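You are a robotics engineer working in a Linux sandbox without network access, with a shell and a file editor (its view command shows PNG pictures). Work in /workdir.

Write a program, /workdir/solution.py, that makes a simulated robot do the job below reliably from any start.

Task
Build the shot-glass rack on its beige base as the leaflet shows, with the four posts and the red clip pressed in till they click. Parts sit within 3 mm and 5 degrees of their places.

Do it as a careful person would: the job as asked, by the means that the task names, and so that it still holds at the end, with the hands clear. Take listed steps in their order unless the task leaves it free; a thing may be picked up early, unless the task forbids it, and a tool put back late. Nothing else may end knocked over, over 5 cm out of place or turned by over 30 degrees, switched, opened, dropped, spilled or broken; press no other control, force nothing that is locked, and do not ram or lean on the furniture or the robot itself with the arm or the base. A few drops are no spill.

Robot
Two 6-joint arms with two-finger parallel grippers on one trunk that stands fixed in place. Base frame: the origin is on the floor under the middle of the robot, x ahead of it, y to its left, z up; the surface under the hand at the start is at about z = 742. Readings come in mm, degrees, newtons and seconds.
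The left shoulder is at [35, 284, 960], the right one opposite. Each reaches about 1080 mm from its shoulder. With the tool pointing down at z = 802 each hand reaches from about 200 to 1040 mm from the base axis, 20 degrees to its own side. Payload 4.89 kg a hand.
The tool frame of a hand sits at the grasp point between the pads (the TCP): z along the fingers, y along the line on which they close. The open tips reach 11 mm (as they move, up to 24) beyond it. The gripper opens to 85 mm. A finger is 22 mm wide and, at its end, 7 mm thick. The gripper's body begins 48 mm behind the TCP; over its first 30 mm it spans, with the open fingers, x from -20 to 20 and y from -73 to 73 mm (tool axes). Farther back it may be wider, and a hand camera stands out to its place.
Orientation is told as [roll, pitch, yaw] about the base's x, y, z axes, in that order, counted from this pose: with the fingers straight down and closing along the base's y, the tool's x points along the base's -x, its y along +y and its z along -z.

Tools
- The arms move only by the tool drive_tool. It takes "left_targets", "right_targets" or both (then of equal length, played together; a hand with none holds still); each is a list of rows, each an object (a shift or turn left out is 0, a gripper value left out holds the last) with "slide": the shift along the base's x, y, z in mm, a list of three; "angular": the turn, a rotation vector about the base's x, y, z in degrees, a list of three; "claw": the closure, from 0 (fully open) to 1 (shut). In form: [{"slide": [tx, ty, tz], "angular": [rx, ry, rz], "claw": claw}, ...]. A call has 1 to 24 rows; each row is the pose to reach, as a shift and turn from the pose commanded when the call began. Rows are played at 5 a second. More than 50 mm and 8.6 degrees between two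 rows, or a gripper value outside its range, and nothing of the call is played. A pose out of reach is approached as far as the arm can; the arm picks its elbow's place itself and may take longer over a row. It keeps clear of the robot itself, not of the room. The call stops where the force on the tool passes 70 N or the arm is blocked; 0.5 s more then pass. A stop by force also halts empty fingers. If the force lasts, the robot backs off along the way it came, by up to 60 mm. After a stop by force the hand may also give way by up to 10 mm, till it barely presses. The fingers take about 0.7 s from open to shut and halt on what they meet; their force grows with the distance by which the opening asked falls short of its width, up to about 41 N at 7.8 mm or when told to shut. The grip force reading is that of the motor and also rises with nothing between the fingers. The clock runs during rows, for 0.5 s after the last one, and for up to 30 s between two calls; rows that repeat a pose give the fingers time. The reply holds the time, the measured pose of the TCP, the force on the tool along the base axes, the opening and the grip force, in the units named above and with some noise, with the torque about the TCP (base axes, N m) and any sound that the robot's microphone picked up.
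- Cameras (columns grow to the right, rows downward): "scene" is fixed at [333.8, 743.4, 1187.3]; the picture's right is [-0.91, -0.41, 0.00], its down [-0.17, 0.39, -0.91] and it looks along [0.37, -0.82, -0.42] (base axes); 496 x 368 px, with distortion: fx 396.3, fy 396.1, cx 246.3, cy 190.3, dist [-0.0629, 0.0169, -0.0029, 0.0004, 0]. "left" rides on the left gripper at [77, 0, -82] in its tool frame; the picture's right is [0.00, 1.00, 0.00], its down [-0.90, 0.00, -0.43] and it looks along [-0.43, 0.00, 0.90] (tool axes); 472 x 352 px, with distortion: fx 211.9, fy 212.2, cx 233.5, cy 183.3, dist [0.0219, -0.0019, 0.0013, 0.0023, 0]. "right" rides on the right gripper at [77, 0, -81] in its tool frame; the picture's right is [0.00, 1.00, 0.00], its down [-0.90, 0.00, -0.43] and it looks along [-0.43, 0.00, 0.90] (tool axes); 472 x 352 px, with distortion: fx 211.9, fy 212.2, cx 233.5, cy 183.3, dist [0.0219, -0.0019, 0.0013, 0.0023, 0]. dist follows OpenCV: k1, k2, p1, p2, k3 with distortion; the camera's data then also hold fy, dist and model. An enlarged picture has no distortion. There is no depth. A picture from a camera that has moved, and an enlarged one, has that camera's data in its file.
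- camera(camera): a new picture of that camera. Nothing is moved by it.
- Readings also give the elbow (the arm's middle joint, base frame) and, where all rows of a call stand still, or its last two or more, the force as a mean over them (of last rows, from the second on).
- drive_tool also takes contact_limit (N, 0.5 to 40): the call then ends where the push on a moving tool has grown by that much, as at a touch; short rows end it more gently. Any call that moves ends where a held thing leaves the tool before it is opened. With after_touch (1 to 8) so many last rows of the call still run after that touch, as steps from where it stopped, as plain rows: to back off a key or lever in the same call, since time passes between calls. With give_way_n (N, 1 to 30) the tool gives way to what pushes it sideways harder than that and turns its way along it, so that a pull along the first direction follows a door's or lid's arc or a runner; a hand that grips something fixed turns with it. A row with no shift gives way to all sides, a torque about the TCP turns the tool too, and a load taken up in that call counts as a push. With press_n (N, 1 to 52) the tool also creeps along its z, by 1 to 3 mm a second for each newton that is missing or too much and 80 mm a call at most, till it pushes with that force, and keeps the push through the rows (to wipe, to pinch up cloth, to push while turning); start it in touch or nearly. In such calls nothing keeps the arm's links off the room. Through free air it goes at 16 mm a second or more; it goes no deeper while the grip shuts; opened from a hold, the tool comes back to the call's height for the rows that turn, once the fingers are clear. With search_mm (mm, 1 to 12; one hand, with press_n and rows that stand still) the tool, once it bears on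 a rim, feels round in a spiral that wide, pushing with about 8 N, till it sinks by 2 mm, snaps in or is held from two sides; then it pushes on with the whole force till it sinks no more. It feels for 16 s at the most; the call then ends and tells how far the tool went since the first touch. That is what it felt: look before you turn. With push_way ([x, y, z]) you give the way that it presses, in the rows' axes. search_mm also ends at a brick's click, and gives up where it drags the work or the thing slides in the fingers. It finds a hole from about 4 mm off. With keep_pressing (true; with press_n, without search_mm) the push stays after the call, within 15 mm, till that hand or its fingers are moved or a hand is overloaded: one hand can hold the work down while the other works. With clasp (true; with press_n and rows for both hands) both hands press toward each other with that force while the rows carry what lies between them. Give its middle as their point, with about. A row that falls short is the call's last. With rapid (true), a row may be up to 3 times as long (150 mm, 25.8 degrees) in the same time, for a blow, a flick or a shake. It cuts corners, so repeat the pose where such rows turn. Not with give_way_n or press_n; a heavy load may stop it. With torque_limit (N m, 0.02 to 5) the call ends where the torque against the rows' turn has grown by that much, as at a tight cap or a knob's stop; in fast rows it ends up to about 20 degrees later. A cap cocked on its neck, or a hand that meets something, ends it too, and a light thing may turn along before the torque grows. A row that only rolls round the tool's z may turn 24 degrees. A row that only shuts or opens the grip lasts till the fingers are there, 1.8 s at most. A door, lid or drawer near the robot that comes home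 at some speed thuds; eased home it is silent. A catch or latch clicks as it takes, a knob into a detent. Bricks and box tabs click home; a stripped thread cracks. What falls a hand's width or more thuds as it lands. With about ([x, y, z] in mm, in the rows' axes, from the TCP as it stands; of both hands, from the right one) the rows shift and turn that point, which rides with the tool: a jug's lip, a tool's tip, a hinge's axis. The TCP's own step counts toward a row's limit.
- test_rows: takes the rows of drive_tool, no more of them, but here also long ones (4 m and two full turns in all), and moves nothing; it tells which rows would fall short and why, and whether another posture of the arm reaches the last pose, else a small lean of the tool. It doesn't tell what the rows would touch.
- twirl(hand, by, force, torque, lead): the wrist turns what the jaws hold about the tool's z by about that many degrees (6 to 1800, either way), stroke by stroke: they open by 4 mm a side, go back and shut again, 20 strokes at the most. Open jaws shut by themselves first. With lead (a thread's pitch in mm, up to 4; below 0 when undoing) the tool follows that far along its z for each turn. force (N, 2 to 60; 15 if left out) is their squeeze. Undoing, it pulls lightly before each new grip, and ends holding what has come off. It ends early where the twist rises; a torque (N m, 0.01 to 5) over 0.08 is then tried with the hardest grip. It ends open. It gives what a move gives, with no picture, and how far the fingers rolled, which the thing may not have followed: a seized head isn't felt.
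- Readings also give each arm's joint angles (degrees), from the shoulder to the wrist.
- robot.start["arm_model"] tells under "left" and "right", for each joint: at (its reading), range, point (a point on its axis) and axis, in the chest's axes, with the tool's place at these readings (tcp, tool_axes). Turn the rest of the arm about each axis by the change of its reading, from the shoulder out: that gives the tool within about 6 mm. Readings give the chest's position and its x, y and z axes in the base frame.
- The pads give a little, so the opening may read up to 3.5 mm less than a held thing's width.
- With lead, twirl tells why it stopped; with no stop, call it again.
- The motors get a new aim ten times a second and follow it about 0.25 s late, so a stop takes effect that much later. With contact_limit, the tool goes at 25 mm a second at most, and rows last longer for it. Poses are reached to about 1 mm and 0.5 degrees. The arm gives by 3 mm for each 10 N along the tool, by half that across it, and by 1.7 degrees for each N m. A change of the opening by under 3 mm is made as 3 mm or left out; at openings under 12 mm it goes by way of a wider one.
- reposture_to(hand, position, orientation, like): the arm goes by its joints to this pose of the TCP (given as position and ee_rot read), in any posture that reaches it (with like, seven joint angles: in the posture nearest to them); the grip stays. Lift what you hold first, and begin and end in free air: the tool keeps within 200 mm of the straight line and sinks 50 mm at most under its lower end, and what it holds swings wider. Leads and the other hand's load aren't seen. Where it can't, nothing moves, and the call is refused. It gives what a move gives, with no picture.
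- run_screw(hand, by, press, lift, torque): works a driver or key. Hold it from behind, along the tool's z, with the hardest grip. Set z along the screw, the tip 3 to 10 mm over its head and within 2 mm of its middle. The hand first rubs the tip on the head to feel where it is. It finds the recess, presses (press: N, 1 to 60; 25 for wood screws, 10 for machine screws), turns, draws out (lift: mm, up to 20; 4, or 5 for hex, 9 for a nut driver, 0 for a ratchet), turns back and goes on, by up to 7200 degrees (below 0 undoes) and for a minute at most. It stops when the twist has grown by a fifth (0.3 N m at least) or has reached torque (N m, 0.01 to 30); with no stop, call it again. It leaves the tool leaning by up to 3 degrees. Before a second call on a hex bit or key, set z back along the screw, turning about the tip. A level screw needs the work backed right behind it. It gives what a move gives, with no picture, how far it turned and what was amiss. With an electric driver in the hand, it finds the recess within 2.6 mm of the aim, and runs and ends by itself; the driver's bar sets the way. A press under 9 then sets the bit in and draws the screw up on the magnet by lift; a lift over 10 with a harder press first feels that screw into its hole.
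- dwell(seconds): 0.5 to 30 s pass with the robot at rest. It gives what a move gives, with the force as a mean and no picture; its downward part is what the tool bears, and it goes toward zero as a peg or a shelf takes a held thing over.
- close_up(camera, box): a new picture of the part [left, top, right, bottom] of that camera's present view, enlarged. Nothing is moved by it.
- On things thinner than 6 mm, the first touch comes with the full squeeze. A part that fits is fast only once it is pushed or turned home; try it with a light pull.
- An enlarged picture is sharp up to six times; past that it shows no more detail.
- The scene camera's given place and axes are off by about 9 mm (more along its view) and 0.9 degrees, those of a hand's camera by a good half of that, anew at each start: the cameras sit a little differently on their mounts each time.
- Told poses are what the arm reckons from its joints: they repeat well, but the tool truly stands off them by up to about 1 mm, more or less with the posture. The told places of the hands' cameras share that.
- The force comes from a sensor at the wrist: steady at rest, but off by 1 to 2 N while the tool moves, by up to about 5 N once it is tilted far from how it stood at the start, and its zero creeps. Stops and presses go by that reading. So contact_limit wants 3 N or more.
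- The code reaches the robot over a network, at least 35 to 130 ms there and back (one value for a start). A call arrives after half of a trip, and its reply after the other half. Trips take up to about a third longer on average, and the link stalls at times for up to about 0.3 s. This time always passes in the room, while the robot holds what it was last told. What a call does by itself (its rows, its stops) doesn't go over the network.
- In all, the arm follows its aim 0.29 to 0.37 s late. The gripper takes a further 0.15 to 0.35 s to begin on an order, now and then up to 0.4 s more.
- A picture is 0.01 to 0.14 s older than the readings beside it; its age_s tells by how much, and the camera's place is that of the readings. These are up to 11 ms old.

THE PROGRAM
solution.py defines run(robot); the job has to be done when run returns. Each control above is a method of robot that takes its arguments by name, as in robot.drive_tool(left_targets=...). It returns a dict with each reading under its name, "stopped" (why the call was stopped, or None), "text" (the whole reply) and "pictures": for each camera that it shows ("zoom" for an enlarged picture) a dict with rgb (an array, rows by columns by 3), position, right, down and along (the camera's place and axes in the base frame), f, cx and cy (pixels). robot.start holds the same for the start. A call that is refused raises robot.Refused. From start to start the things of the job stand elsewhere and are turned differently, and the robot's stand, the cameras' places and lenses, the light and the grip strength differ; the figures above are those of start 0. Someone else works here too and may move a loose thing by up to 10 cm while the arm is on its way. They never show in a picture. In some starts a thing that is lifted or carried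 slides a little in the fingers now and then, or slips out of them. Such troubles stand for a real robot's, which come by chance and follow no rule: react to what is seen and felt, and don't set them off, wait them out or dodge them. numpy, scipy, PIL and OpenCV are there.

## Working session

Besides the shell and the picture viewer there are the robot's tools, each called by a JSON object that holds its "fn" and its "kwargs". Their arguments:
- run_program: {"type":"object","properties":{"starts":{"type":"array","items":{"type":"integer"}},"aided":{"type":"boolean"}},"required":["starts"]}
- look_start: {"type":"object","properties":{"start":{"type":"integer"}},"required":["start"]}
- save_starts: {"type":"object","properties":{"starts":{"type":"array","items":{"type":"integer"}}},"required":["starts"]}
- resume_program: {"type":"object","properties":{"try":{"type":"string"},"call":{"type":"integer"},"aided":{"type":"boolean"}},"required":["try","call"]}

Start 0 reads:
t: 0.0
left_position: [625.0, 180.3, 994.3]
left_ee_rot: [0.0, -0.1, -0.1]
left_force: [0.0, 0.0, 0.0]
left_ft_torque: [0.0, 0.0, 0.0]
left_finger_gap: 85.1
left_grasp_force: 0.1
left_joint angles: [10.4, 17.6, 0.0, 91.6, 109.2, 90.0, 10.3]
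left_elbow: [185.1, 390.1, 1364.9]
right_position: [664.1, -385.5, 1043.2]
right_ee_rot: [0.0, 0.0, 0.0]
right_force: [0.0, 0.0, 0.0]
right_ft_torque: [0.0, 0.0, 0.0]
right_finger_gap: 85.1
right_grasp_force: 0.0
right_joint angles: [-9.5, 14.7, 0.0, 88.0, 102.7, 90.0, -9.5]
right_elbow: [167.0, -431.0, 1371.0]
chest position: [0.0, 0.0, 960.1]
chest axes: [[1.0, 0.0, 0.0], [0.0, 1.0, 0.0], [0.0, 0.0, 1.0]]
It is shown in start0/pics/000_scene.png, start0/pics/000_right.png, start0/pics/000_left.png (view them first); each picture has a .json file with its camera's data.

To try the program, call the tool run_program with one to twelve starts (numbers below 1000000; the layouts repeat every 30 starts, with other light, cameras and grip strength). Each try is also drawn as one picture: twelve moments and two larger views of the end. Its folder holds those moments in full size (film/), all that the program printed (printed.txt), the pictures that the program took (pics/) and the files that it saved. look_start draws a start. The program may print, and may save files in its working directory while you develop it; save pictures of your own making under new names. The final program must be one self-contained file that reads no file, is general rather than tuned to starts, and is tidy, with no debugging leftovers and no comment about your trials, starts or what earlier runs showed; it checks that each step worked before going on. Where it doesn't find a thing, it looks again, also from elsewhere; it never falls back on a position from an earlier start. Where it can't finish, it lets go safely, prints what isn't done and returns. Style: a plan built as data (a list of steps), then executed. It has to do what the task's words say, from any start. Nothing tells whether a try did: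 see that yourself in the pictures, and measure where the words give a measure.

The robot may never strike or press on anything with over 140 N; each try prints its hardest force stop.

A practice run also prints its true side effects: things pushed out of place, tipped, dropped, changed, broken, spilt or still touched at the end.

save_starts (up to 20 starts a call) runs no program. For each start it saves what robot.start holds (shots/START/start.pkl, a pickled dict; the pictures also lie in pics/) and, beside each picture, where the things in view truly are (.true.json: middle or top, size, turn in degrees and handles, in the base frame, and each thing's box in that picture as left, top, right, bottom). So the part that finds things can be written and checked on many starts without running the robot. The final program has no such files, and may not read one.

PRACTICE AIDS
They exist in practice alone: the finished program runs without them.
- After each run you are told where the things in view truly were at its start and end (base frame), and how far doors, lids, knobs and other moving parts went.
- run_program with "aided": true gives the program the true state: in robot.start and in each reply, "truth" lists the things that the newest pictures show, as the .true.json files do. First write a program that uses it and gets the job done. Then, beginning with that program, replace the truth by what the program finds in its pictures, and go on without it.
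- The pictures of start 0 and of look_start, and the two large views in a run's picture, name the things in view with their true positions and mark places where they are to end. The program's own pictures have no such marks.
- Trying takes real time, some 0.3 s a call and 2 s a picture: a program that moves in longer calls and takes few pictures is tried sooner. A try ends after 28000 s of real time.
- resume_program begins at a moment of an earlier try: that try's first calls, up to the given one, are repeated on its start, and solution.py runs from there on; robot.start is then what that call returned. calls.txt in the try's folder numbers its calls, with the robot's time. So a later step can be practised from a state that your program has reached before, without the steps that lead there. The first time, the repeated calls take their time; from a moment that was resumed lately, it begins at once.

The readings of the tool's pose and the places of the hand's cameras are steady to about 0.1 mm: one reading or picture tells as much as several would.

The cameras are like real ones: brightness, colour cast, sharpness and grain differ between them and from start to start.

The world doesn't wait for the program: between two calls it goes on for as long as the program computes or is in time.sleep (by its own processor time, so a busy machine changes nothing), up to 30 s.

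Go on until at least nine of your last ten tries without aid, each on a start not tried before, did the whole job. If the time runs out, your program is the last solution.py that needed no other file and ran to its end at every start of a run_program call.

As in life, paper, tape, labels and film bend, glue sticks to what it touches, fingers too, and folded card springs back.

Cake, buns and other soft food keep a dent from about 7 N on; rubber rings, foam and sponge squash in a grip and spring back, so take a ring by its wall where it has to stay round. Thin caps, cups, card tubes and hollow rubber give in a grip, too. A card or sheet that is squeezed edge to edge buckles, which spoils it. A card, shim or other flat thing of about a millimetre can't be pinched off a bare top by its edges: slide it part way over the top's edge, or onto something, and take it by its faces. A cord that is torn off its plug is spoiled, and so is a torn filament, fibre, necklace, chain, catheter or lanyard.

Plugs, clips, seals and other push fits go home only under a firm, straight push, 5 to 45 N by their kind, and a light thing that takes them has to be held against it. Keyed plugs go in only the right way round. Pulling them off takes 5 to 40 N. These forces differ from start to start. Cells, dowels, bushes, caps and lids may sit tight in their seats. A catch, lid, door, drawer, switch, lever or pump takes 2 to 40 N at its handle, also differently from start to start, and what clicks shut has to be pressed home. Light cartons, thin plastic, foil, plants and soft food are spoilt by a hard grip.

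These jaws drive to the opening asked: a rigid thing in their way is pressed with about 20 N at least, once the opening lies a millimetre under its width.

```bash
cd /workdir; ls -laR . | head -50; cat start0/pics/*.json; nproc; free -g; python3 -V
```

```text
.:
total 16
drwxr-xr-x  4 agent agent 4096 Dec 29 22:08 .
drwxr-xr-x 22 root  root  4096 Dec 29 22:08 ..
drwxr-xr-x  2 agent agent 4096 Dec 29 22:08 pics
drwxr-xr-x  3 agent agent 4096 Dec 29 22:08 start0

./pics:
total 8
drwxr-xr-x 2 agent agent 4096 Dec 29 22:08 .
drwxr-xr-x 4 agent agent 4096 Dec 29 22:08 ..

./start0:
total 12
drwxr-xr-x 3 agent agent 4096 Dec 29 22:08 .
drwxr-xr-x 4 agent agent 4096 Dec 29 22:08 ..
drwxr-xr-x 2 agent agent 4096 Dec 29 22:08 pics

./start0/pics:
total 808
drwxr-xr-x 2 agent agent   4096 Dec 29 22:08 .
drwxr-xr-x 3 agent agent   4096 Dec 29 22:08 ..
-rw-r--r-- 1 agent agent    270 Jan  1  1970 000_left.json
-rw-r--r-- 1 agent agent 227471 Jan  1  1970 000_left.png
-rw-r--r-- 1 agent agent    273 Jan  1  1970 000_right.json
-rw-r--r-- 1 agent agent 261919 Jan  1  1970 000_right.png
-rw-r--r-- 1 agent agent    274 Jan  1  1970 000_scene.json
-rw-r--r-- 1 agent agent 313504 Jan  1  1970 000_scene.png
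{"position": [548.3, 180.8, 1074.9], "right": [0.001, 1.0, 0.0013], "down": [0.9016, -0.0015, 0.4324], "along": [0.4324, 0.0007, -0.9016], "f": 211.9, "cx": 233.5, "cy": 183.3, "fy": 212.2, "dist": [0.0219, -0.0019, 0.0013, 0.0023, 0], "model": "radial", "age_s": 0.043}{"position": [586.9, -384.5, 1124.2], "right": [-0.0002, 1.0, 0.0011], "down": [0.9021, -0.0003, 0.4317], "along": [0.4317, 0.0011, -0.9021], "f": 211.9, "cx": 233.5, "cy": 183.3, "fy": 212.2, "dist": [0.0219, -0.0019, 0.0013, 0.0023, 0], "model": "radial", "age_s": 0.055}{"position": [333.8, 743.4, 1187.3], "right": [-0.9109, -0.4127, 0.0], "down": [-0.1749, 0.386, -0.9058], "along": [0.3738, -0.825, -0.4238], "f": 396.3, "cx": 246.3, "cy": 190.3, "fy": 396.1, "dist": [-0.0629, 0.0169, -0.0029, 0.0004, 0], "model": "radial", "age_s": 0.033}2
               total        used        free      shared  buff/cache   available
Mem:               3           0           3           0           0           3
Swap:              0           0           0
Python 3.13.15
```

View /workdir/start0/pics/000_scene.png

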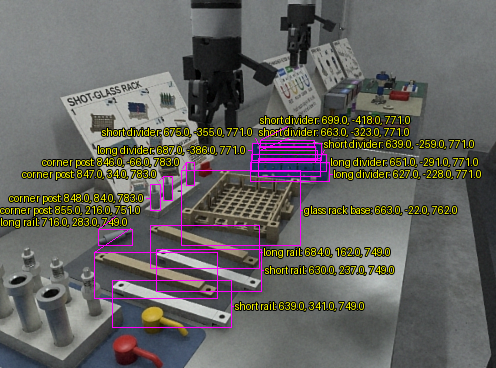

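View /workdir/start0/pics/000_right.png

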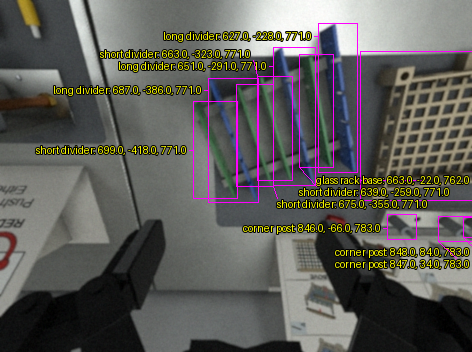

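View /workdir/start0/pics/000_left.png

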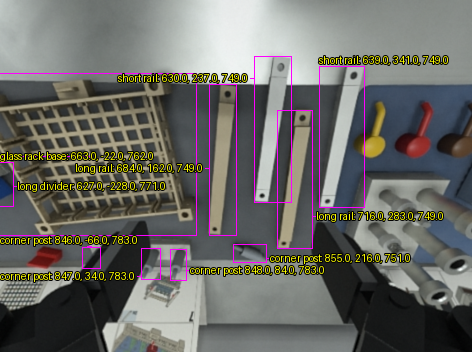

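{"fn": "save_starts", "kwargs": {"starts": [0,1,2,3,4,5,6,7,8,9,10,11,12,13,14,15,16,17,18,19]}}

```text
shots/0: start.pkl, pics/000_scene.true.json, pics/000_right.true.json, pics/000_left.true.json
shots/1: start.pkl, pics/000_scene.true.json, pics/000_right.true.json, pics/000_left.true.json
shots/2: start.pkl, pics/000_scene.true.json, pics/000_right.true.json, pics/000_left.true.json
shots/3: start.pkl, pics/000_scene.true.json, pics/000_right.true.json, pics/000_left.true.json
shots/4: start.pkl, pics/000_scene.true.json, pics/000_right.true.json, pics/000_left.true.json
shots/5: start.pkl, pics/000_scene.true.json, pics/000_right.true.json, pics/000_left.true.json
shots/6: start.pkl, pics/000_scene.true.json, pics/000_right.true.json, pics/000_left.true.json
shots/7: start.pkl, pics/000_scene.true.json, pics/000_right.true.json, pics/000_left.true.json
shots/8: start.pkl, pics/000_scene.true.json, pics/000_right.true.json, pics/000_left.true.json
shots/9: start.pkl, pics/000_scene.true.json, pics/000_right.true.json, pics/000_left.true.json
shots/10: start.pkl, pics/000_scene.true.json, pics/000_right.true.json, pics/000_left.true.json
shots/11: start.pkl, pics/000_scene.true.json, pics/000_right.true.json, pics/000_left.true.json
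shots/12: start.pkl, pics/000_scene.true.json, pics/000_right.true.json, pics/000_left.true.json
shots/13: start.pkl, pics/000_scene.true.json, pics/000_right.true.json, pics/000_left.true.json
shots/14: start.pkl, pics/000_scene.true.json, pics/000_right.true.json, pics/000_left.true.json
shots/15: start.pkl, pics/000_scene.true.json, pics/000_right.true.json, pics/000_left.true.json
shots/16: start.pkl, pics/000_scene.true.json, pics/000_right.true.json, pics/000_left.true.json
shots/17: start.pkl, pics/000_scene.true.json, pics/000_right.true.json, pics/000_left.true.json
shots/18: start.pkl, pics/000_scene.true.json, pics/000_right.true.json, pics/000_left.true.json
shots/19: start.pkl, pics/000_scene.true.json, pics/000_right.true.json, pics/000_left.true.json
```

{"fn": "look_start", "kwargs": {"start": 1}}

```text
t: 0.0
left_position: [656.5, 108.9, 985.5]
left_ee_rot: [0.0, 0.0, 0.0]
left_force: [0.0, 0.0, 0.0]
left_ft_torque: [0.0, 0.0, 0.0]
left_finger_gap: 85.1
left_grasp_force: 0.1
left_joint angles: [16.0, 25.7, 0.0, 81.4, 107.2, 90.0, 16.0]
left_elbow: [234.9, 362.0, 1343.0]
right_position: [558.2, -428.3, 1092.0]
right_ee_rot: [0.0, -0.1, 0.0]
right_force: [0.0, 0.0, 0.0]
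right_ft_torque: [0.0, 0.0, 0.0]
right_finger_gap: 85.1
right_grasp_force: 0.2
right_joint angles: [-16.6, -1.2, 0.0, 98.7, 97.5, 89.9, -16.6]
right_elbow: [53.0, -411.1, 1385.1]
chest position: [0.1, 0.0, 960.0]
chest axes: [[1.0, 0.0, 0.0], [0.0, 1.0, 0.0], [0.0, 0.0, 1.0]]
pictures: runs/002_start1/pics/000_scene.png, runs/002_start1/pics/000_right.png, runs/002_start1/pics/000_left.png
```

```bash
cd /workdir; ls shots/0 shots/0/pics; cat shots/0/pics/000_scene.true.json; python3 -c "
import pickle
d=pickle.load(open('shots/0/start.pkl','rb'))
for k,v in d.items():
    if k=='pictures':
        for c,p in v.items(): print(c,{a:(b if a!='rgb' else b.shape) for a,b in p.items()})
    else: print(k,v)
"; pip list 2>/dev/null
```

```text
shots/0:
pics
start.pkl

shots/0/pics:
000_left.json
000_left.png
000_left.true.json
000_right.json
000_right.png
000_right.true.json
000_scene.json
000_scene.png
000_scene.true.json
{"time_s": 0.0, "things": [{"name": "glass rack base", "centre": [663.0, -22.0, 762.0], "size": [256.0, 218.0, 42.0], "yaw": -83.0, "tilt": 0, "foot_top_z": [741.0, 783.0], "box": [181, 170, 300, 245]}, {"name": "long divider", "centre": [627.0, -228.0, 771.0], "size": [215.0, 4.0, 50.0], "yaw": 21.0, "tilt": 0, "foot_top_z": [746.0, 796.0], "box": [250, 162, 329, 181]}, {"name": "long divider", "centre": [651.0, -291.0, 771.0], "size": [215.0, 4.0, 50.0], "yaw": 21.0, "tilt": 0, "foot_top_z": [746.0, 796.0], "box": [251, 154, 326, 171]}, {"name": "long divider", "centre": [687.0, -386.0, 771.0], "size": [215.0, 4.0, 50.0], "yaw": 21.0, "tilt": 0, "foot_top_z": [746.0, 796.0], "box": [252, 143, 321, 160]}, {"name": "short divider", "centre": [639.0, -259.0, 771.0], "size": [171.0, 4.0, 50.0], "yaw": 21.0, "tilt": 0, "foot_top_z": [746.0, 796.0], "box": [258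, 158, 320, 176]}, {"name": "short divider", "centre": [663.0, -323.0, 771.0], "size": [171.0, 4.0, 50.0], "yaw": 21.0, "tilt": 0, "foot_top_z": [746.0, 796.0], "box": [259, 150, 317, 159]}, {"name": "short divider", "centre": [675.0, -355.0, 771.0], "size": [171.0, 4.0, 50.0], "yaw": 21.0, "tilt": 0, "foot_top_z": [746.0, 796.0], "box": [259, 146, 315, 162]}, {"name": "short divider", "centre": [699.0, -418.0, 771.0], "size": [171.0, 4.0, 50.0], "yaw": 21.0, "tilt": 0, "foot_top_z": [746.0, 796.0], "box": [260, 140, 314, 147]}, {"name": "long rail", "centre": [684.0, 162.0, 749.0], "size": [256.0, 22.0, 16.0], "yaw": -6.0, "tilt": 0, "foot_top_z": [741.0, 757.0], "box": [150, 225, 259, 268]}, {"name": "short rail", "centre": [630.0, 237.0, 749.0], "size": [212.0, 22.0, 16.0], "yaw": -3.0, "tilt": 0, "foot_top_z": [741.0, 757.0], "box": [156, 249, 261, 291]}, {"name": "long rail", "centre": [716.0, 283.0, 749.0], "size": [256.0, 22.0, 16.0], "yaw": 0.0, "tilt": 0, "foot_top_z": [741.0, 757.0], "box": [94, 252, 217, 298]}, {"name": "short rail", "centre": [639.0, 341.0, 749.0], "size": [212.0, 22.0, 16.0], "yaw": 1.0, "tilt": 0, "foot_top_z": [741.0, 757.0], "box": [112, 280, 231, 327]}, {"name": "corner post", "centre": [848.0, 84.0, 783.0], "size": [20.0, 20.0, 71.0], "yaw": -91.0, "tilt": 0, "foot_top_z": [747.0, 818.0], "box": [150, 184, 160, 210]}, {"name": "corner post", "centre": [847.0, 34.0, 783.0], "size": [20.0, 20.0, 71.0], "yaw": -91.0, "tilt": 0, "foot_top_z": [747.0, 818.0], "box": [163, 176, 172, 200]}, {"name": "corner post", "centre": [855.0, 216.0, 751.0], "size": [20.0, 20.0, 71.0], "yaw": 62.0, "tilt": 90, "foot_top_z": [741.0, 761.0], "box": [98, 229, 132, 245]}, {"name": "corner post", "centre": [846.0, -66.0, 783.0], "size": [20.0, 20.0, 71.0], "yaw":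 -91.0, "tilt": 0, "foot_top_z": [747.0, 818.0], "box": [186, 162, 194, 185]}]}stopped None
text t: 0.0
left_position: [625.0, 180.3, 994.3]
left_ee_rot: [0.0, -0.1, -0.1]
left_force: [0.0, 0.0, 0.0]
left_ft_torque: [0.0, 0.0, 0.0]
left_finger_gap: 85.1
left_grasp_force: 0.1
left_joint angles: [10.4, 17.6, 0.0, 91.6, 109.2, 90.0, 10.3]
left_elbow: [185.1, 390.1, 1364.9]
right_position: [664.1, -385.5, 1043.2]
right_ee_rot: [0.0, 0.0, 0.0]
right_force: [0.0, 0.0, 0.0]
right_ft_torque: [0.0, 0.0, 0.0]
right_finger_gap: 85.1
right_grasp_force: 0.0
right_joint angles: [-9.5, 14.7, 0.0, 88.0, 102.7, 90.0, -9.5]
right_elbow: [167.0, -431.0, 1371.0]
chest position: [0.0, 0.0, 960.1]
chest axes: [[1.0, 0.0, 0.0], [0.0, 1.0, 0.0], [0.0, 0.0, 1.0]]
t 0.0
left_position [625.0, 180.3, 994.3]
left_ee_rot [0.0, -0.1, -0.1]
left_force [0.0, 0.0, 0.0]
left_ft_torque [0.0, 0.0, 0.0]
left_finger_gap 85.1
left_grasp_force 0.1
left_joint angles [10.4, 17.6, 0.0, 91.6, 109.2, 90.0, 10.3]
left_elbow [185.1, 390.1, 1364.9]
right_position [664.1, -385.5, 1043.2]
right_ee_rot [0.0, 0.0, 0.0]
right_force [0.0, 0.0, 0.0]
right_ft_torque [0.0, 0.0, 0.0]
right_finger_gap 85.1
right_grasp_force 0.0
right_joint angles [-9.5, 14.7, 0.0, 88.0, 102.7, 90.0, -9.5]
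right_elbow [167.0, -431.0, 1371.0]
chest position [0.0, 0.0, 960.1]
chest axes [[1.0, 0.0, 0.0], [0.0, 1.0, 0.0], [0.0, 0.0, 1.0]]
scene {'position': array([ 333.8,  743.4, 1187.3]), 'right': array([-0.9109, -0.4127,  0.    ]), 'down': array([-0.1749,  0.386 , -0.9058]), 'along': array([ 0.3738, -0.825 , -0.4238]), 'f': 396.3, 'cx': 246.3, 'cy': 190.3, 'fy': 396.1, 'dist': array([-0.0629,  0.0169, -0.0029,  0.0004,  0.    ]), 'model': 'radial', 'age_s': 0.033, 'rgb': (368, 496, 3)}
right {'position': array([ 586.9, -384.5, 1124.2]), 'right': array([-2.0e-04,  1.0e+00,  1.1e-03]), 'down': array([ 9.021e-01, -3.000e-04,  4.317e-01]), 'along': array([ 0.4317,  0.0011, -0.9021]), 'f': 211.9, 'cx': 233.5, 'cy': 183.3, 'fy': 212.2, 'dist': array([ 0.0219, -0.0019,  0.0013,  0.0023,  0.    ]), 'model': 'radial', 'age_s': 0.055, 'rgb': (352, 472, 3)}
left {'position': array([ 548.3,  180.8, 1074.9]), 'right': array([0.001 , 1.    , 0.0013]), 'down': array([ 0.9016, -0.0015,  0.4324]), 'along': array([ 4.324e-01,  7.000e-04, -9.016e-01]), 'f': 211.9, 'cx': 233.5, 'cy': 183.3, 'fy': 212.2, 'dist': array([ 0.0219, -0.0019,  0.0013,  0.0023,  0.    ]), 'model': 'radial', 'age_s': 0.043, 'rgb': (352, 472, 3)}
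arm_model {'left': {'at': [10.4, 17.61, 0.0, 91.57, 109.24, 90.04, 10.33], 'range': [[-170.0, 170.0], [-95.0, 112.0], [0.0, 0.0], [2.0, 164.0], [-66.0, 273.0], [-170.0, 170.0], [-175.0, 175.0]], 'point': [[60.0, 420.0, 0.0], [35.1, 284.3, 0.0], [35.1, 284.3, 0.0], [185.2, 389.9, 405.1], [549.4, 323.1, 276.2], [526.5, 198.2, 276.2], [624.9, 180.2, 176.3]], 'axis': [[0.0, 0.0, -1.0], [0.1805, 0.9836, 0.0], [0.0, 0.0, 0.0], [0.1805, 0.9836, 0.0], [-0.1805, -0.9836, 0.0], [0.9836, -0.1805, 0.0009], [-0.001, -0.0005, 1.0]], 'slides': [False, False, False, False, False, False, False], 'tcp': [625.1, 180.2, 34.3], 'tool_axes': [[-1.0, 0.0012, -0.001], [0.0012, 1.0, 0.0005], [0.001, 0.0005, -1.0]]}, 'right': {'at': [-9.52, 14.68, 0.0, 88.01, 102.68, 90.0, -9.53], 'range': [[-170.0, 170.0], [-95.0, 112.0], [0.0, 0.0], [2.0, 164.0], [-66.0, 273.0], [-170.0, 170.0], [-175.0, 175.0]], 'point': [[60.0, -420.0, 0.0], [82.8, -283.9, 0.0], [82.8, -283.9, 0.0], [167.4, -430.9, 411.1], [544.5, -494.1, 325.1], [565.5, -368.9, 325.1], [664.2, -385.4, 225.1]], 'axis': [[0.0, 0.0, 1.0], [0.1654, 0.9862, 0.0], [0.0, 0.0, 0.0], [0.1654, 0.9862, 0.0], [-0.1654, -0.9862, 0.0], [-0.9862, 0.1654, -0.0001], [0.0001, 0.0, -1.0]], 'slides': [False, False, False, False, False, False, False], 'tcp': [664.2, -385.4, 83.0], 'tool_axes': [[-1.0, -0.0002, -0.0001], [-0.0002, 1.0, 0.0], [0.0001, 0.0, -1.0]]}}
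```

View /workdir/runs/002_start1/pics/000_scene.png

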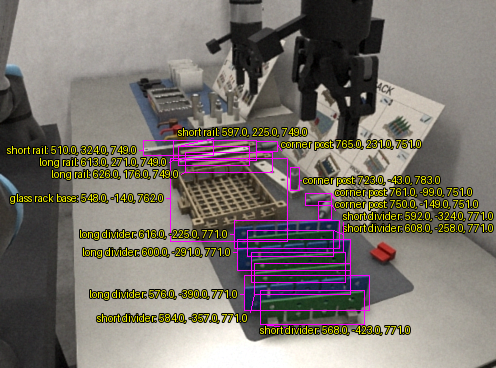

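{"fn": "save_starts", "kwargs": {"starts": [20,21,22,23,24,25,26,27,28,29]}}

```text
shots/20: start.pkl, pics/000_scene.true.json, pics/000_right.true.json, pics/000_left.true.json
shots/21: start.pkl, pics/000_scene.true.json, pics/000_right.true.json, pics/000_left.true.json
shots/22: start.pkl, pics/000_scene.true.json, pics/000_right.true.json, pics/000_left.true.json
shots/23: start.pkl, pics/000_scene.true.json, pics/000_right.true.json, pics/000_left.true.json
shots/24: start.pkl, pics/000_scene.true.json, pics/000_right.true.json, pics/000_left.true.json
shots/25: start.pkl, pics/000_scene.true.json, pics/000_right.true.json, pics/000_left.true.json
shots/26: start.pkl, pics/000_scene.true.json, pics/000_right.true.json, pics/000_left.true.json
shots/27: start.pkl, pics/000_scene.true.json, pics/000_right.true.json, pics/000_left.true.json
shots/28: start.pkl, pics/000_scene.true.json, pics/000_right.true.json, pics/000_left.true.json
shots/29: start.pkl, pics/000_scene.true.json, pics/000_right.true.json, pics/000_left.true.json
```

```bash
cd /workdir; mkdir -p dev; cat > dev/mont.py <<'E'
import pickle,sys,numpy as np,cv2
def mont(ims,cols):
    h=max(i.shape[0] for i in ims); w=max(i.shape[1] for i in ims)
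    rows=(len(ims)+cols-1)//cols
    M=np.zeros((rows*h,cols*w,3),np.uint8)
    for k,i in enumerate(ims):
        r,c=divmod(k,cols); M[r*h:r*h+i.shape[0],c*w:c*w+i.shape[1]]=i
    return M
if __name__=='__main__':
  for g in range(0,30,12):
    ims=[]
    for s in range(g,min(g+12,30)):
        d=pickle.load(open(f'shots/{s}/start.pkl','rb'))
        im=d['pictures']['scene']['rgb'][:,:,::-1].copy()
        cv2.putText(im,str(s),(5,20),0,0.7,(0,255,255),2); ims.append(im)
    cv2.imwrite(f'dev/scenes{g}.png',mont(ims,4))
E
python3 dev/mont.py; python3 - <<'E'
import json,pickle
for s in range(30):
    T={}
    for c in ['scene','left','right']:
        for t in json.load(open(f'/workdir/shots/{s}/pics/000_{c}.true.json'))['things']:
            T[(t['name'],tuple(t['centre']))]=t
    d=pickle.load(open(f'/workdir/shots/{s}/start.pkl','rb'))
    print('==',s,d['left_position'],d['right_position'],d['pictures']['scene']['position'],d['chest position'])
    for n in sorted(set(k[0] for k in T)):
        print('  ',n,[(*[int(x) for x in t['centre']],int(t['yaw']))+((t['tilt'],) if t['tilt'] else ()) for k,t in T.items() if k[0]==n])
E
```

```text
== 0 [625.0, 180.3, 994.3] [664.1, -385.5, 1043.2] [ 333.8  743.4 1187.3] [0.0, 0.0, 960.1]
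   corner post [(848, 84, 783, -91), (847, 34, 783, -91), (855, 216, 751, 62, 90), (846, -66, 783, -91)]
   glass rack base [(663, -22, 762, -83)]
   long divider [(627, -228, 771, 21), (651, -291, 771, 21), (687, -386, 771, 21)]
   long rail [(684, 162, 749, -6), (716, 283, 749, 0)]
   short divider [(639, -259, 771, 21), (663, -323, 771, 21), (675, -355, 771, 21), (699, -418, 771, 21)]
   short rail [(630, 237, 749, -3), (639, 341, 749, 1)]
== 1 [656.5, 108.9, 985.5] [558.2, -428.3, 1092.0] [ 302.9 -830.7 1280.6] [0.1, 0.0, 960.0]
   corner post [(750, -149, 751, 44, 90), (761, -99, 751, -176, 90), (765, 231, 751, 95, 90), (723, -43, 783, -81)]
   glass rack base [(548, -14, 762, -90)]
   long divider [(616, -225, 771, -14), (600, -291, 771, -14), (576, -390, 771, -14)]
   long rail [(626, 176, 749, 0), (613, 271, 749, -1)]
   short divider [(608, -258, 771, -14), (592, -324, 771, -14), (584, -357, 771, -14), (568, -423, 771, -14)]
   short rail [(597, 225, 749, 3), (510, 324, 749, -5)]
== 2 [666.3, 399.7, 1008.0] [552.8, -92.9, 1044.7] [ 346.5  913.9 1196.2] [0.0, -0.1, 959.9]
   corner post [(788, 291, 751, 25, 93), (638, 257, 751, -1, 90), (758, -65, 751, 126, 90), (813, 402, 750, -10, 90)]
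   glass rack base [(554, 102, 762, -8)]
   long divider [(581, -59, 771, 2), (582, -127, 771, 2), (585, -229, 771, 2)]
   long rail [(543, 319, 749, -2), (586, 420, 749, 2)]
   short divider [(582, -93, 771, 2), (583, -161, 771, 2), (584, -195, 771, 2), (586, -263, 771, 2)]
   short rail [(605, 373, 749, 0), (682, 469, 749, 0)]
== 3 [539.5, 152.7, 1090.1] [609.5, -394.7, 1034.0] [ 108.4  629.4 1273.1] [0.1, -0.2, 960.2]
   corner post [(733, 214, 751, -100, 90), (749, 54, 783, -94), (745, 4, 783, -94), (744, -86, 751, 170, 90)]
   glass rack base [(565, 3, 762, -85)]
   long divider [(502, -236, 771, 35), (540, -292, 771, 35), (598, -376, 771, 35)]
   long rail [(565, 173, 749, 179), (579, 267, 749, 2)]
   short divider [(521, -264, 771, 35), (560, -320, 771, 35), (579, -348, 771, 35), (618, -404, 771, 35)]
   short rail [(605, 223, 749, 0), (576, 328, 749, -6)]
== 4 [593.7, 233.5, 1062.5] [540.6, -148.0, 1078.0] [ 232.5 -772.8 1099.4] [-0.1, 0.0, 960.0]
   corner post [(792, 208, 751, 85, 90), (854, 165, 783, -89), (855, 115, 783, -89), (788, 100, 751, 73, 90)]
   glass rack base [(593, 102, 762, 17)]
   long divider [(692, -136, 771, 21), (716, -200, 771, 21), (752, -295, 771, 21)]
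   long rail [(715, 271, 749, 0), (682, 382, 749, 0)]
   short divider [(704, -168, 771, 21), (728, -232, 771, 21), (740, -264, 771, 21), (764, -327, 771, 21)]
   short rail [(653, 318, 749, 3), (705, 435, 749, 179)]
== 5 [608.2, 153.0, 1041.5] [556.4, -391.1, 1033.7] [   -1.7 -1037.8  1410.2] [-0.2, -0.0, 960.0]
   corner post [(893, 186, 751, -126, 88), (774, 2, 783, -88), (776, -48, 783, -88), (841, -161, 751, 112, 90)]
   glass rack base [(619, -98, 762, 91)]
   long divider [(661, -276, 771, 10), (673, -343, 771, 10), (691, -443, 771, 10)]
   long rail [(678, 105, 749, 1), (709, 231, 749, 0)]
   short divider [(667, -310, 771, 10), (679, -376, 771, 10), (685, -410, 771, 10), (697, -477, 771, 10)]
   short rail [(685, 181, 749, -1), (747, 287, 749, -2)]
== 6 [670.6, 249.9, 1040.3] [640.0, -420.6, 1063.3] [ 351.8  798.3 1211.1] [-0.0, 0.1, 960.1]
   corner post [(741, 139, 751, -13, 90), (743, 50, 783, -90), (745, -305, 751, 62, 90), (743, -50, 783, -90)]
   glass rack base [(580, 4, 762, -94)]
   long divider [(526, -186, 771, -1), (524, -254, 771, -1), (522, -356, 771, -1)]
   long rail [(615, 171, 749, 0), (705, 266, 749, -2)]
   short divider [(525, -220, 771, -1), (523, -288, 771, -1), (523, -322, 771, -1), (521, -390, 771, -1)]
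   short rail [(621, 223, 749, 1), (675, 356, 749, 8)]
== 7 [546.1, 125.7, 1052.5] [635.2, -393.7, 996.2] [ 140.2 -771.7 1126.6] [-0.1, 0.1, 960.1]
   corner post [(830, 260, 750, 23, 90), (750, -116, 751, -69, 90), (747, 7, 783, -82), (741, -349, 751, 3, 90)]
   glass rack base [(574, 13, 762, -90)]
   long divider [(544, -185, 771, 10), (556, -252, 771, 10), (574, -353, 771, 10)]
   long rail [(615, 171, 749, 0), (615, 275, 749, 0)]
   short divider [(550, -219, 771, 10), (562, -286, 771, 10), (568, -319, 771, 10), (580, -386, 771, 10)]
   short rail [(580, 231, 749, 3), (503, 331, 749, 178)]
== 8 [638.4, 333.3, 990.5] [536.1, -164.1, 1079.6] [-178.8 -837.9 1410.9] [0.1, -0.2, 959.8]
   corner post [(743, 200, 783, -90), (743, 150, 783, -90), (735, -78, 751, 116, 90), (753, 253, 751, -14, 90)]
   glass rack base [(573, 78, 762, -87)]
   long divider [(519, -109, 771, 4), (523, -176, 771, 4), (529, -278, 771, 4)]
   long rail [(562, 249, 749, 1), (673, 365, 749, -1)]
   short divider [(521, -143, 771, 4), (525, -210, 771, 4), (527, -244, 771, 4), (532, -312, 771, 4)]
   short rail [(592, 313, 749, 2), (761, 457, 749, 175)]
== 9 [614.8, 249.8, 1002.9] [518.1, -215.1, 1095.1] [ 142.2 -795.9 1110.7] [-0.1, 0.0, 959.9]
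   corner post [(751, 185, 751, -172, 90), (680, -199, 751, -131, 90), (674, -300, 751, 115, 90), (743, -50, 783, -90)]
   glass rack base [(556, -10, 762, -96)]
   long divider [(502, -207, 771, 10), (513, -274, 771, 10), (530, -374, 771, 10)]
   long rail [(575, 172, 749, -5), (749, 267, 749, 1)]
   short divider [(508, -240, 771, 10), (519, -307, 771, 10), (525, -341, 771, 10), (536, -408, 771, 10)]
   short rail [(600, 227, 749, 0), (675, 336, 749, -2)]
== 10 [649.6, 285.6, 988.9] [636.9, -189.1, 996.5] [ 121.7  618.3 1252. ] [0.0, -0.1, 960.1]
   corner post [(856, 296, 750, 102, 90), (806, -80, 751, 58, 90), (828, 145, 751, 92, 90), (791, 14, 783, -90)]
   glass rack base [(642, 50, 762, -88)]
   long divider [(608, -150, 771, 22), (634, -213, 771, 22), (673, -307, 771, 22)]
   long rail [(634, 224, 749, 3), (641, 335, 749, 1)]
   short divider [(621, -181, 771, 22), (647, -244, 771, 22), (660, -276, 771, 22), (686, -338, 771, 22)]
   short rail [(655, 273, 749, 0), (665, 378, 749, -2)]
== 11 [536.0, 163.8, 1039.4] [578.1, -297.6, 1086.2] [ 191.6  744.3 1225.1] [-0.1, 0.0, 960.0]
   corner post [(818, 208, 751, -128, 90), (793, 68, 783, -96), (788, 18, 783, -96), (755, -243, 751, 55, 90)]
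   glass rack base [(600, 83, 762, 2)]
   long divider [(590, -170, 771, -11), (577, -237, 771, -11), (558, -337, 771, -11)]
   long rail [(665, 221, 749, 0), (653, 334, 749, -178)]
   short divider [(584, -203, 771, -11), (571, -270, 771, -11), (564, -303, 771, -11), (551, -370, 771, -11)]
   short rail [(669, 276, 749, 3), (668, 387, 749, -4)]
== 12 [493.9, 264.9, 1090.2] [543.4, -135.4, 1087.9] [-135.1 -917.3 1240.9] [-0.0, -0.0, 960.1]
   corner post [(789, 320, 751, -72, 94), (734, 159, 783, -87), (736, 109, 783, -87), (739, 60, 783, -87)]
   glass rack base [(551, 98, 762, -96)]
   long divider [(536, -111, 771, 16), (555, -176, 771, 16), (584, -274, 771, 16)]
   long rail [(606, 273, 749, -1), (609, 368, 749, 0)]
   short divider [(546, -144, 771, 16), (565, -209, 771, 16), (574, -242, 771, 16), (594, -307, 771, 16)]
   short rail [(578, 327, 749, 0), (668, 439, 749, -178)]
== 13 [508.0, 236.9, 1094.6] [637.6, -320.4, 1018.5] [ 147.5  698.8 1191.1] [0.1, 0.0, 960.1]
   corner post [(784, 144, 783, -87), (786, 94, 783, -87), (788, 44, 783, -87), (791, -6, 783, -87)]
   glass rack base [(638, 48, 762, -91)]
   long divider [(618, -124, 771, 3), (622, -192, 771, 3), (627, -294, 771, 3)]
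   long rail [(635, 229, 749, 2), (670, 321, 749, 2)]
   short divider [(620, -158, 771, 3), (624, -226, 771, 3), (626, -260, 771, 3), (629, -327, 771, 3)]
   short rail [(655, 273, 749, 0), (659, 391, 749, 2)]
== 14 [664.1, 449.6, 1071.7] [545.3, -130.0, 996.4] [ 360.8  897.2 1265.5] [-0.0, 0.0, 960.1]
   corner post [(799, 377, 750, 70, 90), (743, 200, 783, -90), (753, 284, 751, -17, 90), (716, -155, 751, -79, 90)]
   glass rack base [(551, 144, 762, -102)]
   long divider [(568, -71, 771, -1), (567, -139, 771, -1), (565, -241, 771, -1)]
   long rail [(615, 321, 749, 0), (542, 421, 749, -3)]
   short divider [(568, -105, 771, -1), (566, -173, 771, -1), (566, -207, 771, -1), (565, -275, 771, -1)]
   short rail [(600, 373, 749, 3), (567, 484, 749, -6)]
== 15 [583.9, 300.1, 1034.3] [579.7, -276.6, 989.4] [ 239.5 -797.9 1064.4] [0.1, -0.1, 960.0]
   corner post [(849, 308, 750, 23, 90), (815, -179, 751, -104, 90), (816, -288, 751, 122, 90), (819, 222, 751, 94, 90)]
   glass rack base [(576, 38, 762, 167)]
   long divider [(633, -182, 771, -16), (615, -248, 771, -16), (588, -346, 771, -16)]
   long rail [(658, 222, 749, -3), (634, 323, 749, 3)]
   short divider [(624, -215, 771, -16), (606, -280, 771, -16), (597, -313, 771, -16), (578, -379, 771, -16)]
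   short rail [(655, 273, 749, 0), (607, 389, 749, -1)]
== 16 [571.6, 357.8, 1077.7] [532.8, -173.7, 1023.8] [  51.5 -981.1 1249.4] [-0.2, -0.1, 960.0]
   corner post [(782, 358, 751, 67, 90), (744, 21, 751, 96, 90), (738, 168, 783, -96), (733, 118, 783, -96)]
   glass rack base [(572, 130, 762, -97)]
   long divider [(502, -98, 771, 35), (541, -154, 771, 35), (601, -237, 771, 35)]
   long rail [(632, 318, 749, -1), (658, 427, 749, 175)]
   short divider [(522, -126, 771, 35), (561, -181, 771, 35), (581, -209, 771, 35), (620, -264, 771, 35)]
   short rail [(617, 366, 749, 3), (605, 477, 749, 0)]
== 17 [713.1, 375.1, 996.0] [652.9, -217.0, 1075.2] [  74.7 -613.  1162.3] [-0.2, -0.1, 960.1]
   corner post [(666, 8, 751, 54, 90), (737, 71, 751, -179, 90), (569, 13, 751, -40, 90), (747, -4, 751, -123, 90)]
   glass rack base [(571, 157, 762, 180)]
   long divider [(511, -57, 771, 6), (518, -124, 771, 6), (529, -226, 771, 6)]
   long rail [(569, 322, 749, 1), (615, 425, 749, 0)]
   short divider [(514, -91, 771, 6), (522, -158, 771, 6), (525, -192, 771, 6), (532, -260, 771, 6)]
   short rail [(584, 379, 749, 4), (468, 466, 749, -1)]
== 18 [684.6, 190.6, 1009.2] [664.4, -415.4, 1094.5] [ 325.6  711.1 1213.4] [0.1, 0.1, 960.0]
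   corner post [(779, 82, 751, -6, 90), (809, 237, 751, 110, 90), (777, -343, 751, 115, 90), (763, -192, 751, 90, 90)]
   glass rack base [(596, -65, 762, -93)]
   long divider [(609, -263, 771, -13), (594, -329, 771, -13), (571, -429, 771, -13)]
   long rail [(665, 121, 749, 0), (600, 218, 749, 0)]
   short divider [(601, -296, 771, -13), (586, -363, 771, -13), (578, -396, 771, -13), (563, -462, 771, -13)]
   short rail [(690, 169, 749, 1), (611, 286, 749, -1)]
== 19 [553.7, 85.3, 1033.7] [528.9, -359.0, 985.8] [ 286.7  711.  1223.5] [-0.1, 0.3, 960.0]
   corner post [(694, -120, 751, 52, 90), (736, -185, 751, 132, 90), (620, -181, 751, 178, 90), (528, -188, 751, -152, 90)]
   glass rack base [(527, -28, 762, 1)]
   long divider [(516, -255, 771, 3), (520, -323, 771, 3), (525, -425, 771, 3)]
   long rail [(627, 118, 749, 2), (560, 229, 749, 0)]
   short divider [(518, -289, 771, 3), (521, -357, 771, 3), (523, -391, 771, 3), (527, -459, 771, 3)]
   short rail [(559, 175, 749, -7), (660, 279, 749, -6)]
== 20 [597.0, 210.5, 1043.2] [543.2, -297.0, 1070.7] [ 352.5 -803.1 1135.4] [0.0, -0.1, 960.1]
   corner post [(806, 127, 783, -79), (815, 78, 783, -79), (864, 236, 751, 98, 90), (832, -54, 751, -90, 90)]
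   glass rack base [(636, 52, 762, 88)]
   long divider [(653, -164, 771, 6), (659, -231, 771, 6), (670, -333, 771, 6)]
   long rail [(699, 224, 749, 5), (719, 330, 749, 179)]
   short divider [(656, -198, 771, 6), (663, -265, 771, 6), (666, -299, 771, 6), (673, -367, 771, 6)]
   short rail [(668, 282, 749, 1), (594, 381, 749, 5)]
== 21 [678.4, 301.0, 1007.3] [531.2, -180.1, 1019.4] [  347.3 -1050.7  1286.2] [-0.1, -0.1, 959.9]
   corner post [(895, 349, 751, -88, 90), (912, 236, 751, 135, 90), (896, 83, 783, -86), (899, 33, 783, -86)]
   glass rack base [(734, 106, 762, -85)]
   long divider [(612, -105, 771, 25), (641, -167, 771, 25), (684, -260, 771, 25)]
   long rail [(735, 273, 749, 0), (681, 376, 749, 2)]
   short divider [(626, -136, 771, 25), (655, -198, 771, 25), (670, -229, 771, 25), (698, -290, 771, 25)]
   short rail [(749, 324, 749, 5), (728, 436, 749, -4)]
== 22 [559.2, 36.3, 1057.1] [582.6, -477.6, 1095.2] [ 132.1  557.5 1172.5] [0.1, -0.1, 960.0]
   corner post [(843, 50, 783, -90), (816, 83, 751, -178, 90), (829, -280, 751, -20, 90), (932, -374, 750, 57, 90)]
   glass rack base [(636, -83, 762, 174)]
   long divider [(657, -255, 771, 3), (660, -323, 771, 3), (665, -425, 771, 3)]
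   long rail [(749, 126, 749, -1), (758, 237, 749, 0)]
   short divider [(659, -289, 771, 3), (662, -357, 771, 3), (663, -391, 771, 3), (666, -459, 771, 3)]
   short rail [(610, 77, 749, -176), (720, 187, 749, 1)]
== 23 [592.5, 138.8, 1091.5] [588.1, -303.9, 1090.3] [ 289.3  722.5 1266.4] [-0.1, 0.1, 960.0]
   corner post [(799, -5, 783, -123), (761, 103, 751, -85, 90), (795, -205, 751, -164, 90), (717, -131, 783, -123)]
   glass rack base [(512, -8, 762, 169)]
   long divider [(611, -223, 771, -19), (589, -287, 771, -19), (557, -384, 771, -19)]
   long rail [(665, 171, 749, 0), (622, 272, 749, -4)]
   short divider [(600, -255, 771, -19), (579, -320, 771, -19), (568, -352, 771, -19), (546, -416, 771, -19)]
   short rail [(655, 223, 749, 0), (640, 329, 749, 1)]
== 24 [627.1, 298.8, 1056.6] [584.8, -206.1, 1004.7] [  97.5 -565.9 1228.6] [-0.1, 0.1, 960.1]
   corner post [(804, 285, 751, -19, 90), (782, 193, 783, -91), (781, 143, 783, -91), (826, 114, 751, 87, 90)]
   glass rack base [(585, 159, 762, -89)]
   long divider [(642, -73, 771, 11), (654, -140, 771, 11), (673, -240, 771, 11)]
   long rail [(665, 330, 749, 1), (727, 426, 749, 174)]
   short divider [(648, -106, 771, 11), (661, -173, 771, 11), (667, -206, 771, 11), (680, -273, 771, 11)]
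   short rail [(655, 373, 749, 0), (655, 477, 749, 0)]
== 25 [595.2, 329.7, 1035.2] [643.4, -304.8, 1024.5] [  18.3  770.1 1178.1] [0.1, 0.1, 960.0]
   corner post [(739, 356, 751, 86, 90), (743, 150, 783, -90), (761, 16, 753, -180, 87), (678, -241, 751, -115, 90)]
   glass rack base [(589, 100, 762, -90)]
   long divider [(527, -74, 771, -5), (521, -142, 771, -5), (512, -244, 771, -5)]
   long rail [(619, 265, 749, 4), (553, 371, 749, 1)]
   short divider [(524, -108, 771, -5), (518, -176, 771, -5), (515, -210, 771, -5), (509, -277, 771, -5)]
   short rail [(543, 317, 749, 1), (685, 427, 749, 179)]
== 26 [609.4, 220.1, 1004.5] [666.3, -367.8, 1004.6] [ 168.2 -655.4 1194.7] [-0.1, 0.0, 959.9]
   corner post [(831, 165, 783, -89), (832, 115, 783, -89), (832, 65, 783, -89), (867, -64, 751, -123, 90)]
   glass rack base [(669, 45, 762, -98)]
   long divider [(603, -160, 771, 23), (629, -222, 771, 23), (668, -317, 771, 23)]
   long rail [(722, 223, 749, -2), (782, 331, 749, 1)]
   short divider [(616, -191, 771, 23), (642, -254, 771, 23), (655, -285, 771, 23), (681, -348, 771, 23)]
   short rail [(722, 268, 749, 0), (695, 382, 749, -3)]
== 27 [589.6, 310.6, 997.2] [700.0, -218.7, 990.5] [  44.5  672.9 1107.8] [-0.1, -0.1, 959.9]
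   corner post [(882, 314, 750, -67, 90), (811, -30, 751, 117, 90), (746, -233, 751, -3, 90), (747, -154, 751, 98, 90)]
   glass rack base [(620, 58, 762, -87)]
   long divider [(581, -131, 771, -5), (575, -199, 771, -5), (567, -301, 771, -5)]
   long rail [(693, 230, 749, 4), (590, 330, 749, 1)]
   short divider [(578, -165, 771, -5), (572, -233, 771, -5), (570, -267, 771, -5), (564, -334, 771, -5)]
   short rail [(623, 286, 749, -1), (608, 380, 749, -3)]
== 28 [725.1, 352.3, 999.3] [621.3, -286.9, 1091.9] [ 333.5 -815.6 1147.5] [0.1, 0.1, 960.0]
   corner post [(745, 27, 751, -112, 90), (789, 268, 751, 108, 90), (760, 187, 751, -3, 90), (803, -5, 783, -88)]
   glass rack base [(569, 67, 762, -4)]
   long divider [(655, -158, 771, 12), (669, -224, 771, 12), (690, -324, 771, 12)]
   long rail [(615, 226, 749, 0), (665, 325, 749, 0)]
   short divider [(662, -191, 771, 12), (676, -257, 771, 12), (683, -291, 771, 12), (697, -357, 771, 12)]
   short rail [(618, 271, 749, 177), (727, 393, 749, 169)]
== 29 [617.4, 353.9, 1045.5] [623.4, -188.2, 1024.0] [ 402.6  925.6 1174.3] [-0.0, 0.1, 959.9]
   corner post [(919, 403, 751, -143, 90), (895, 60, 751, 147, 90), (885, -202, 751, -110, 90), (878, 118, 783, -98)]
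   glass rack base [(725, 154, 762, -92)]
   long divider [(690, -34, 771, 7), (698, -101, 771, 7), (711, -202, 771, 7)]
   long rail [(751, 314, 749, -1), (699, 423, 749, -3)]
   short divider [(694, -67, 771, 7), (702, -135, 771, 7), (707, -169, 771, 7), (715, -236, 771, 7)]
   short rail [(688, 367, 749, -6), (808, 483, 749, -1)]
```

View /workdir/dev/scenes0.png

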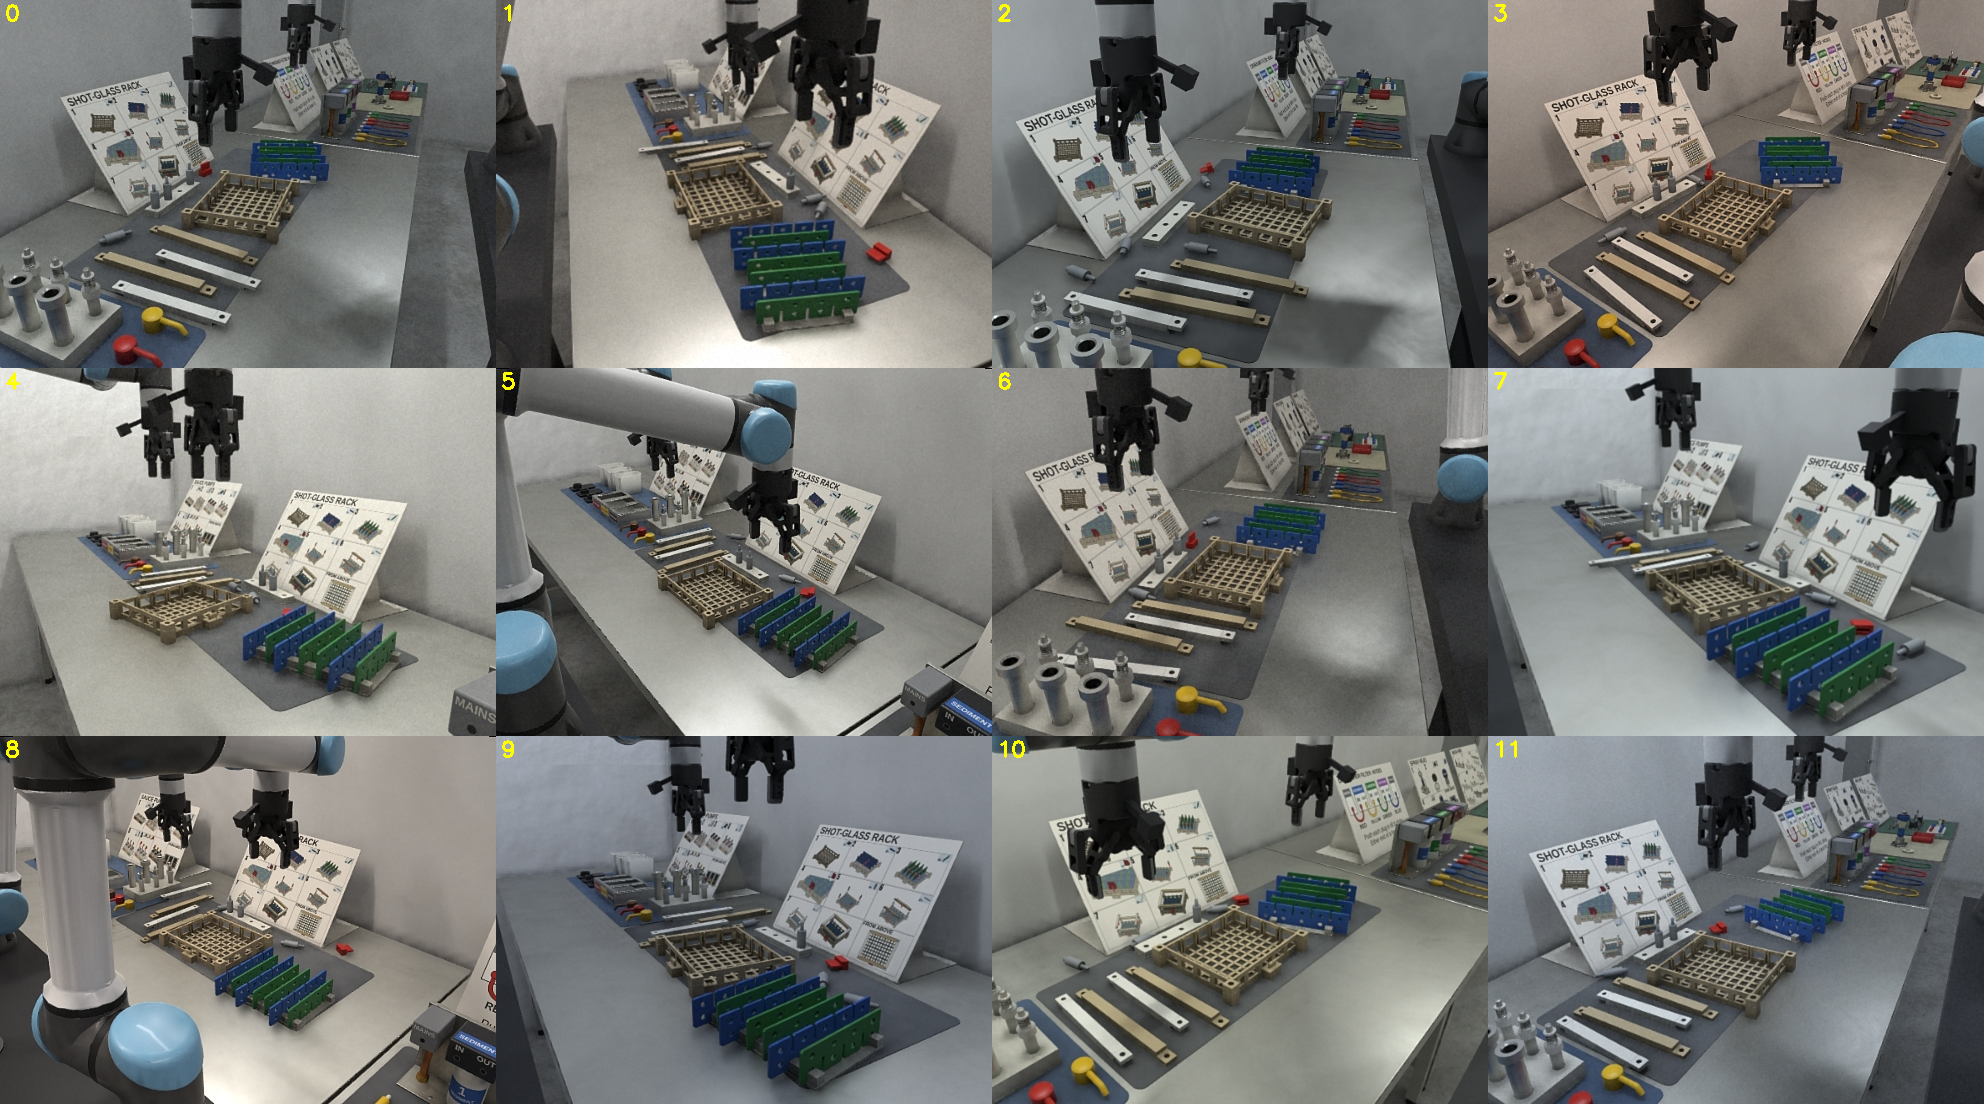

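```bash
cd /workdir; cat > dev/base.py <<'E'
import numpy as np, cv2, pickle, time
from scipy.spatial.transform import Rotation as Rot
R0=np.diag([-1.,1,-1])
def rpy(r,p,y): return Rot.from_euler('xyz',[r,p,y],degrees=True).as_matrix()@R0
class H:
    def __init__(s,robot):
        s.r=robot; s.last=robot.start; s.n=0
    def pose(s,h):
        return np.array(s.last[h+'_position']), rpy(*s.last[h+'_ee_rot'])
    def move(s,h,p,R=None,claw=None,step=45,ang=8,**kw):
        p0,Rc=s.pose(h)
        if R is None: R=Rc
        d=np.array(p,float)-p0; rv=Rot.from_matrix(R@Rc.T).as_rotvec(degrees=True)
        n=max(1,int(np.ceil(max(np.linalg.norm(d)/step,np.linalg.norm(rv)/ang))))
        k=0
        while k<n:
            m=min(24,n-k)
            rows=[dict(slide=list(d*(i+1)/n),angular=list(rv*(i+1)/n)) for i in range(m)]
            if claw is not None:
                for r in rows: r['claw']=claw
            s.last=s.r.drive_tool(**{h+'_targets':rows},**kw); k+=m
            if s.last['stopped']: print('STOP',s.last['stopped']); break
        return s.last
    def save(s,name,pic):
        pickle.dump(pic,open(name+'.pkl','wb')); cv2.imwrite(name+'.png',pic['rgb'][:,:,::-1])
    def shot(s,h,name):
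        r=s.r.camera(camera=h); s.save(name,r['pictures'][h]); return r
    def zoom(s,h,box,name):
        r=s.r.close_up(camera=h,box=box); s.save(name,r['pictures']['zoom']); return r
E
cat dev/base.py > solution.py; cat >> solution.py <<'E'
def run(robot):
    h=H(robot)
    print(robot.start.get('truth'))
    r=h.move('left',[720,60,1020],rpy(0,-30,0))
    print(r['text']); print(r.keys()); print(r['pictures'].keys())
    r=h.shot('left','leaf'); print(r['text'])
    r=h.zoom('left',[100,60,370,260],'leafz'); print(r['text']); print({k:(v if k!='rgb' else v.shape) for k,v in r['pictures']['zoom'].items()})
    h.move('left',[663,-22,950],rpy(0,25.5,0))
    h.shot('left','base')
    r=h.zoom('left',[118,88,354,264],'basez'); print(r['text'])
    print(r.get('truth'))
E
```

```text
(no output)
```

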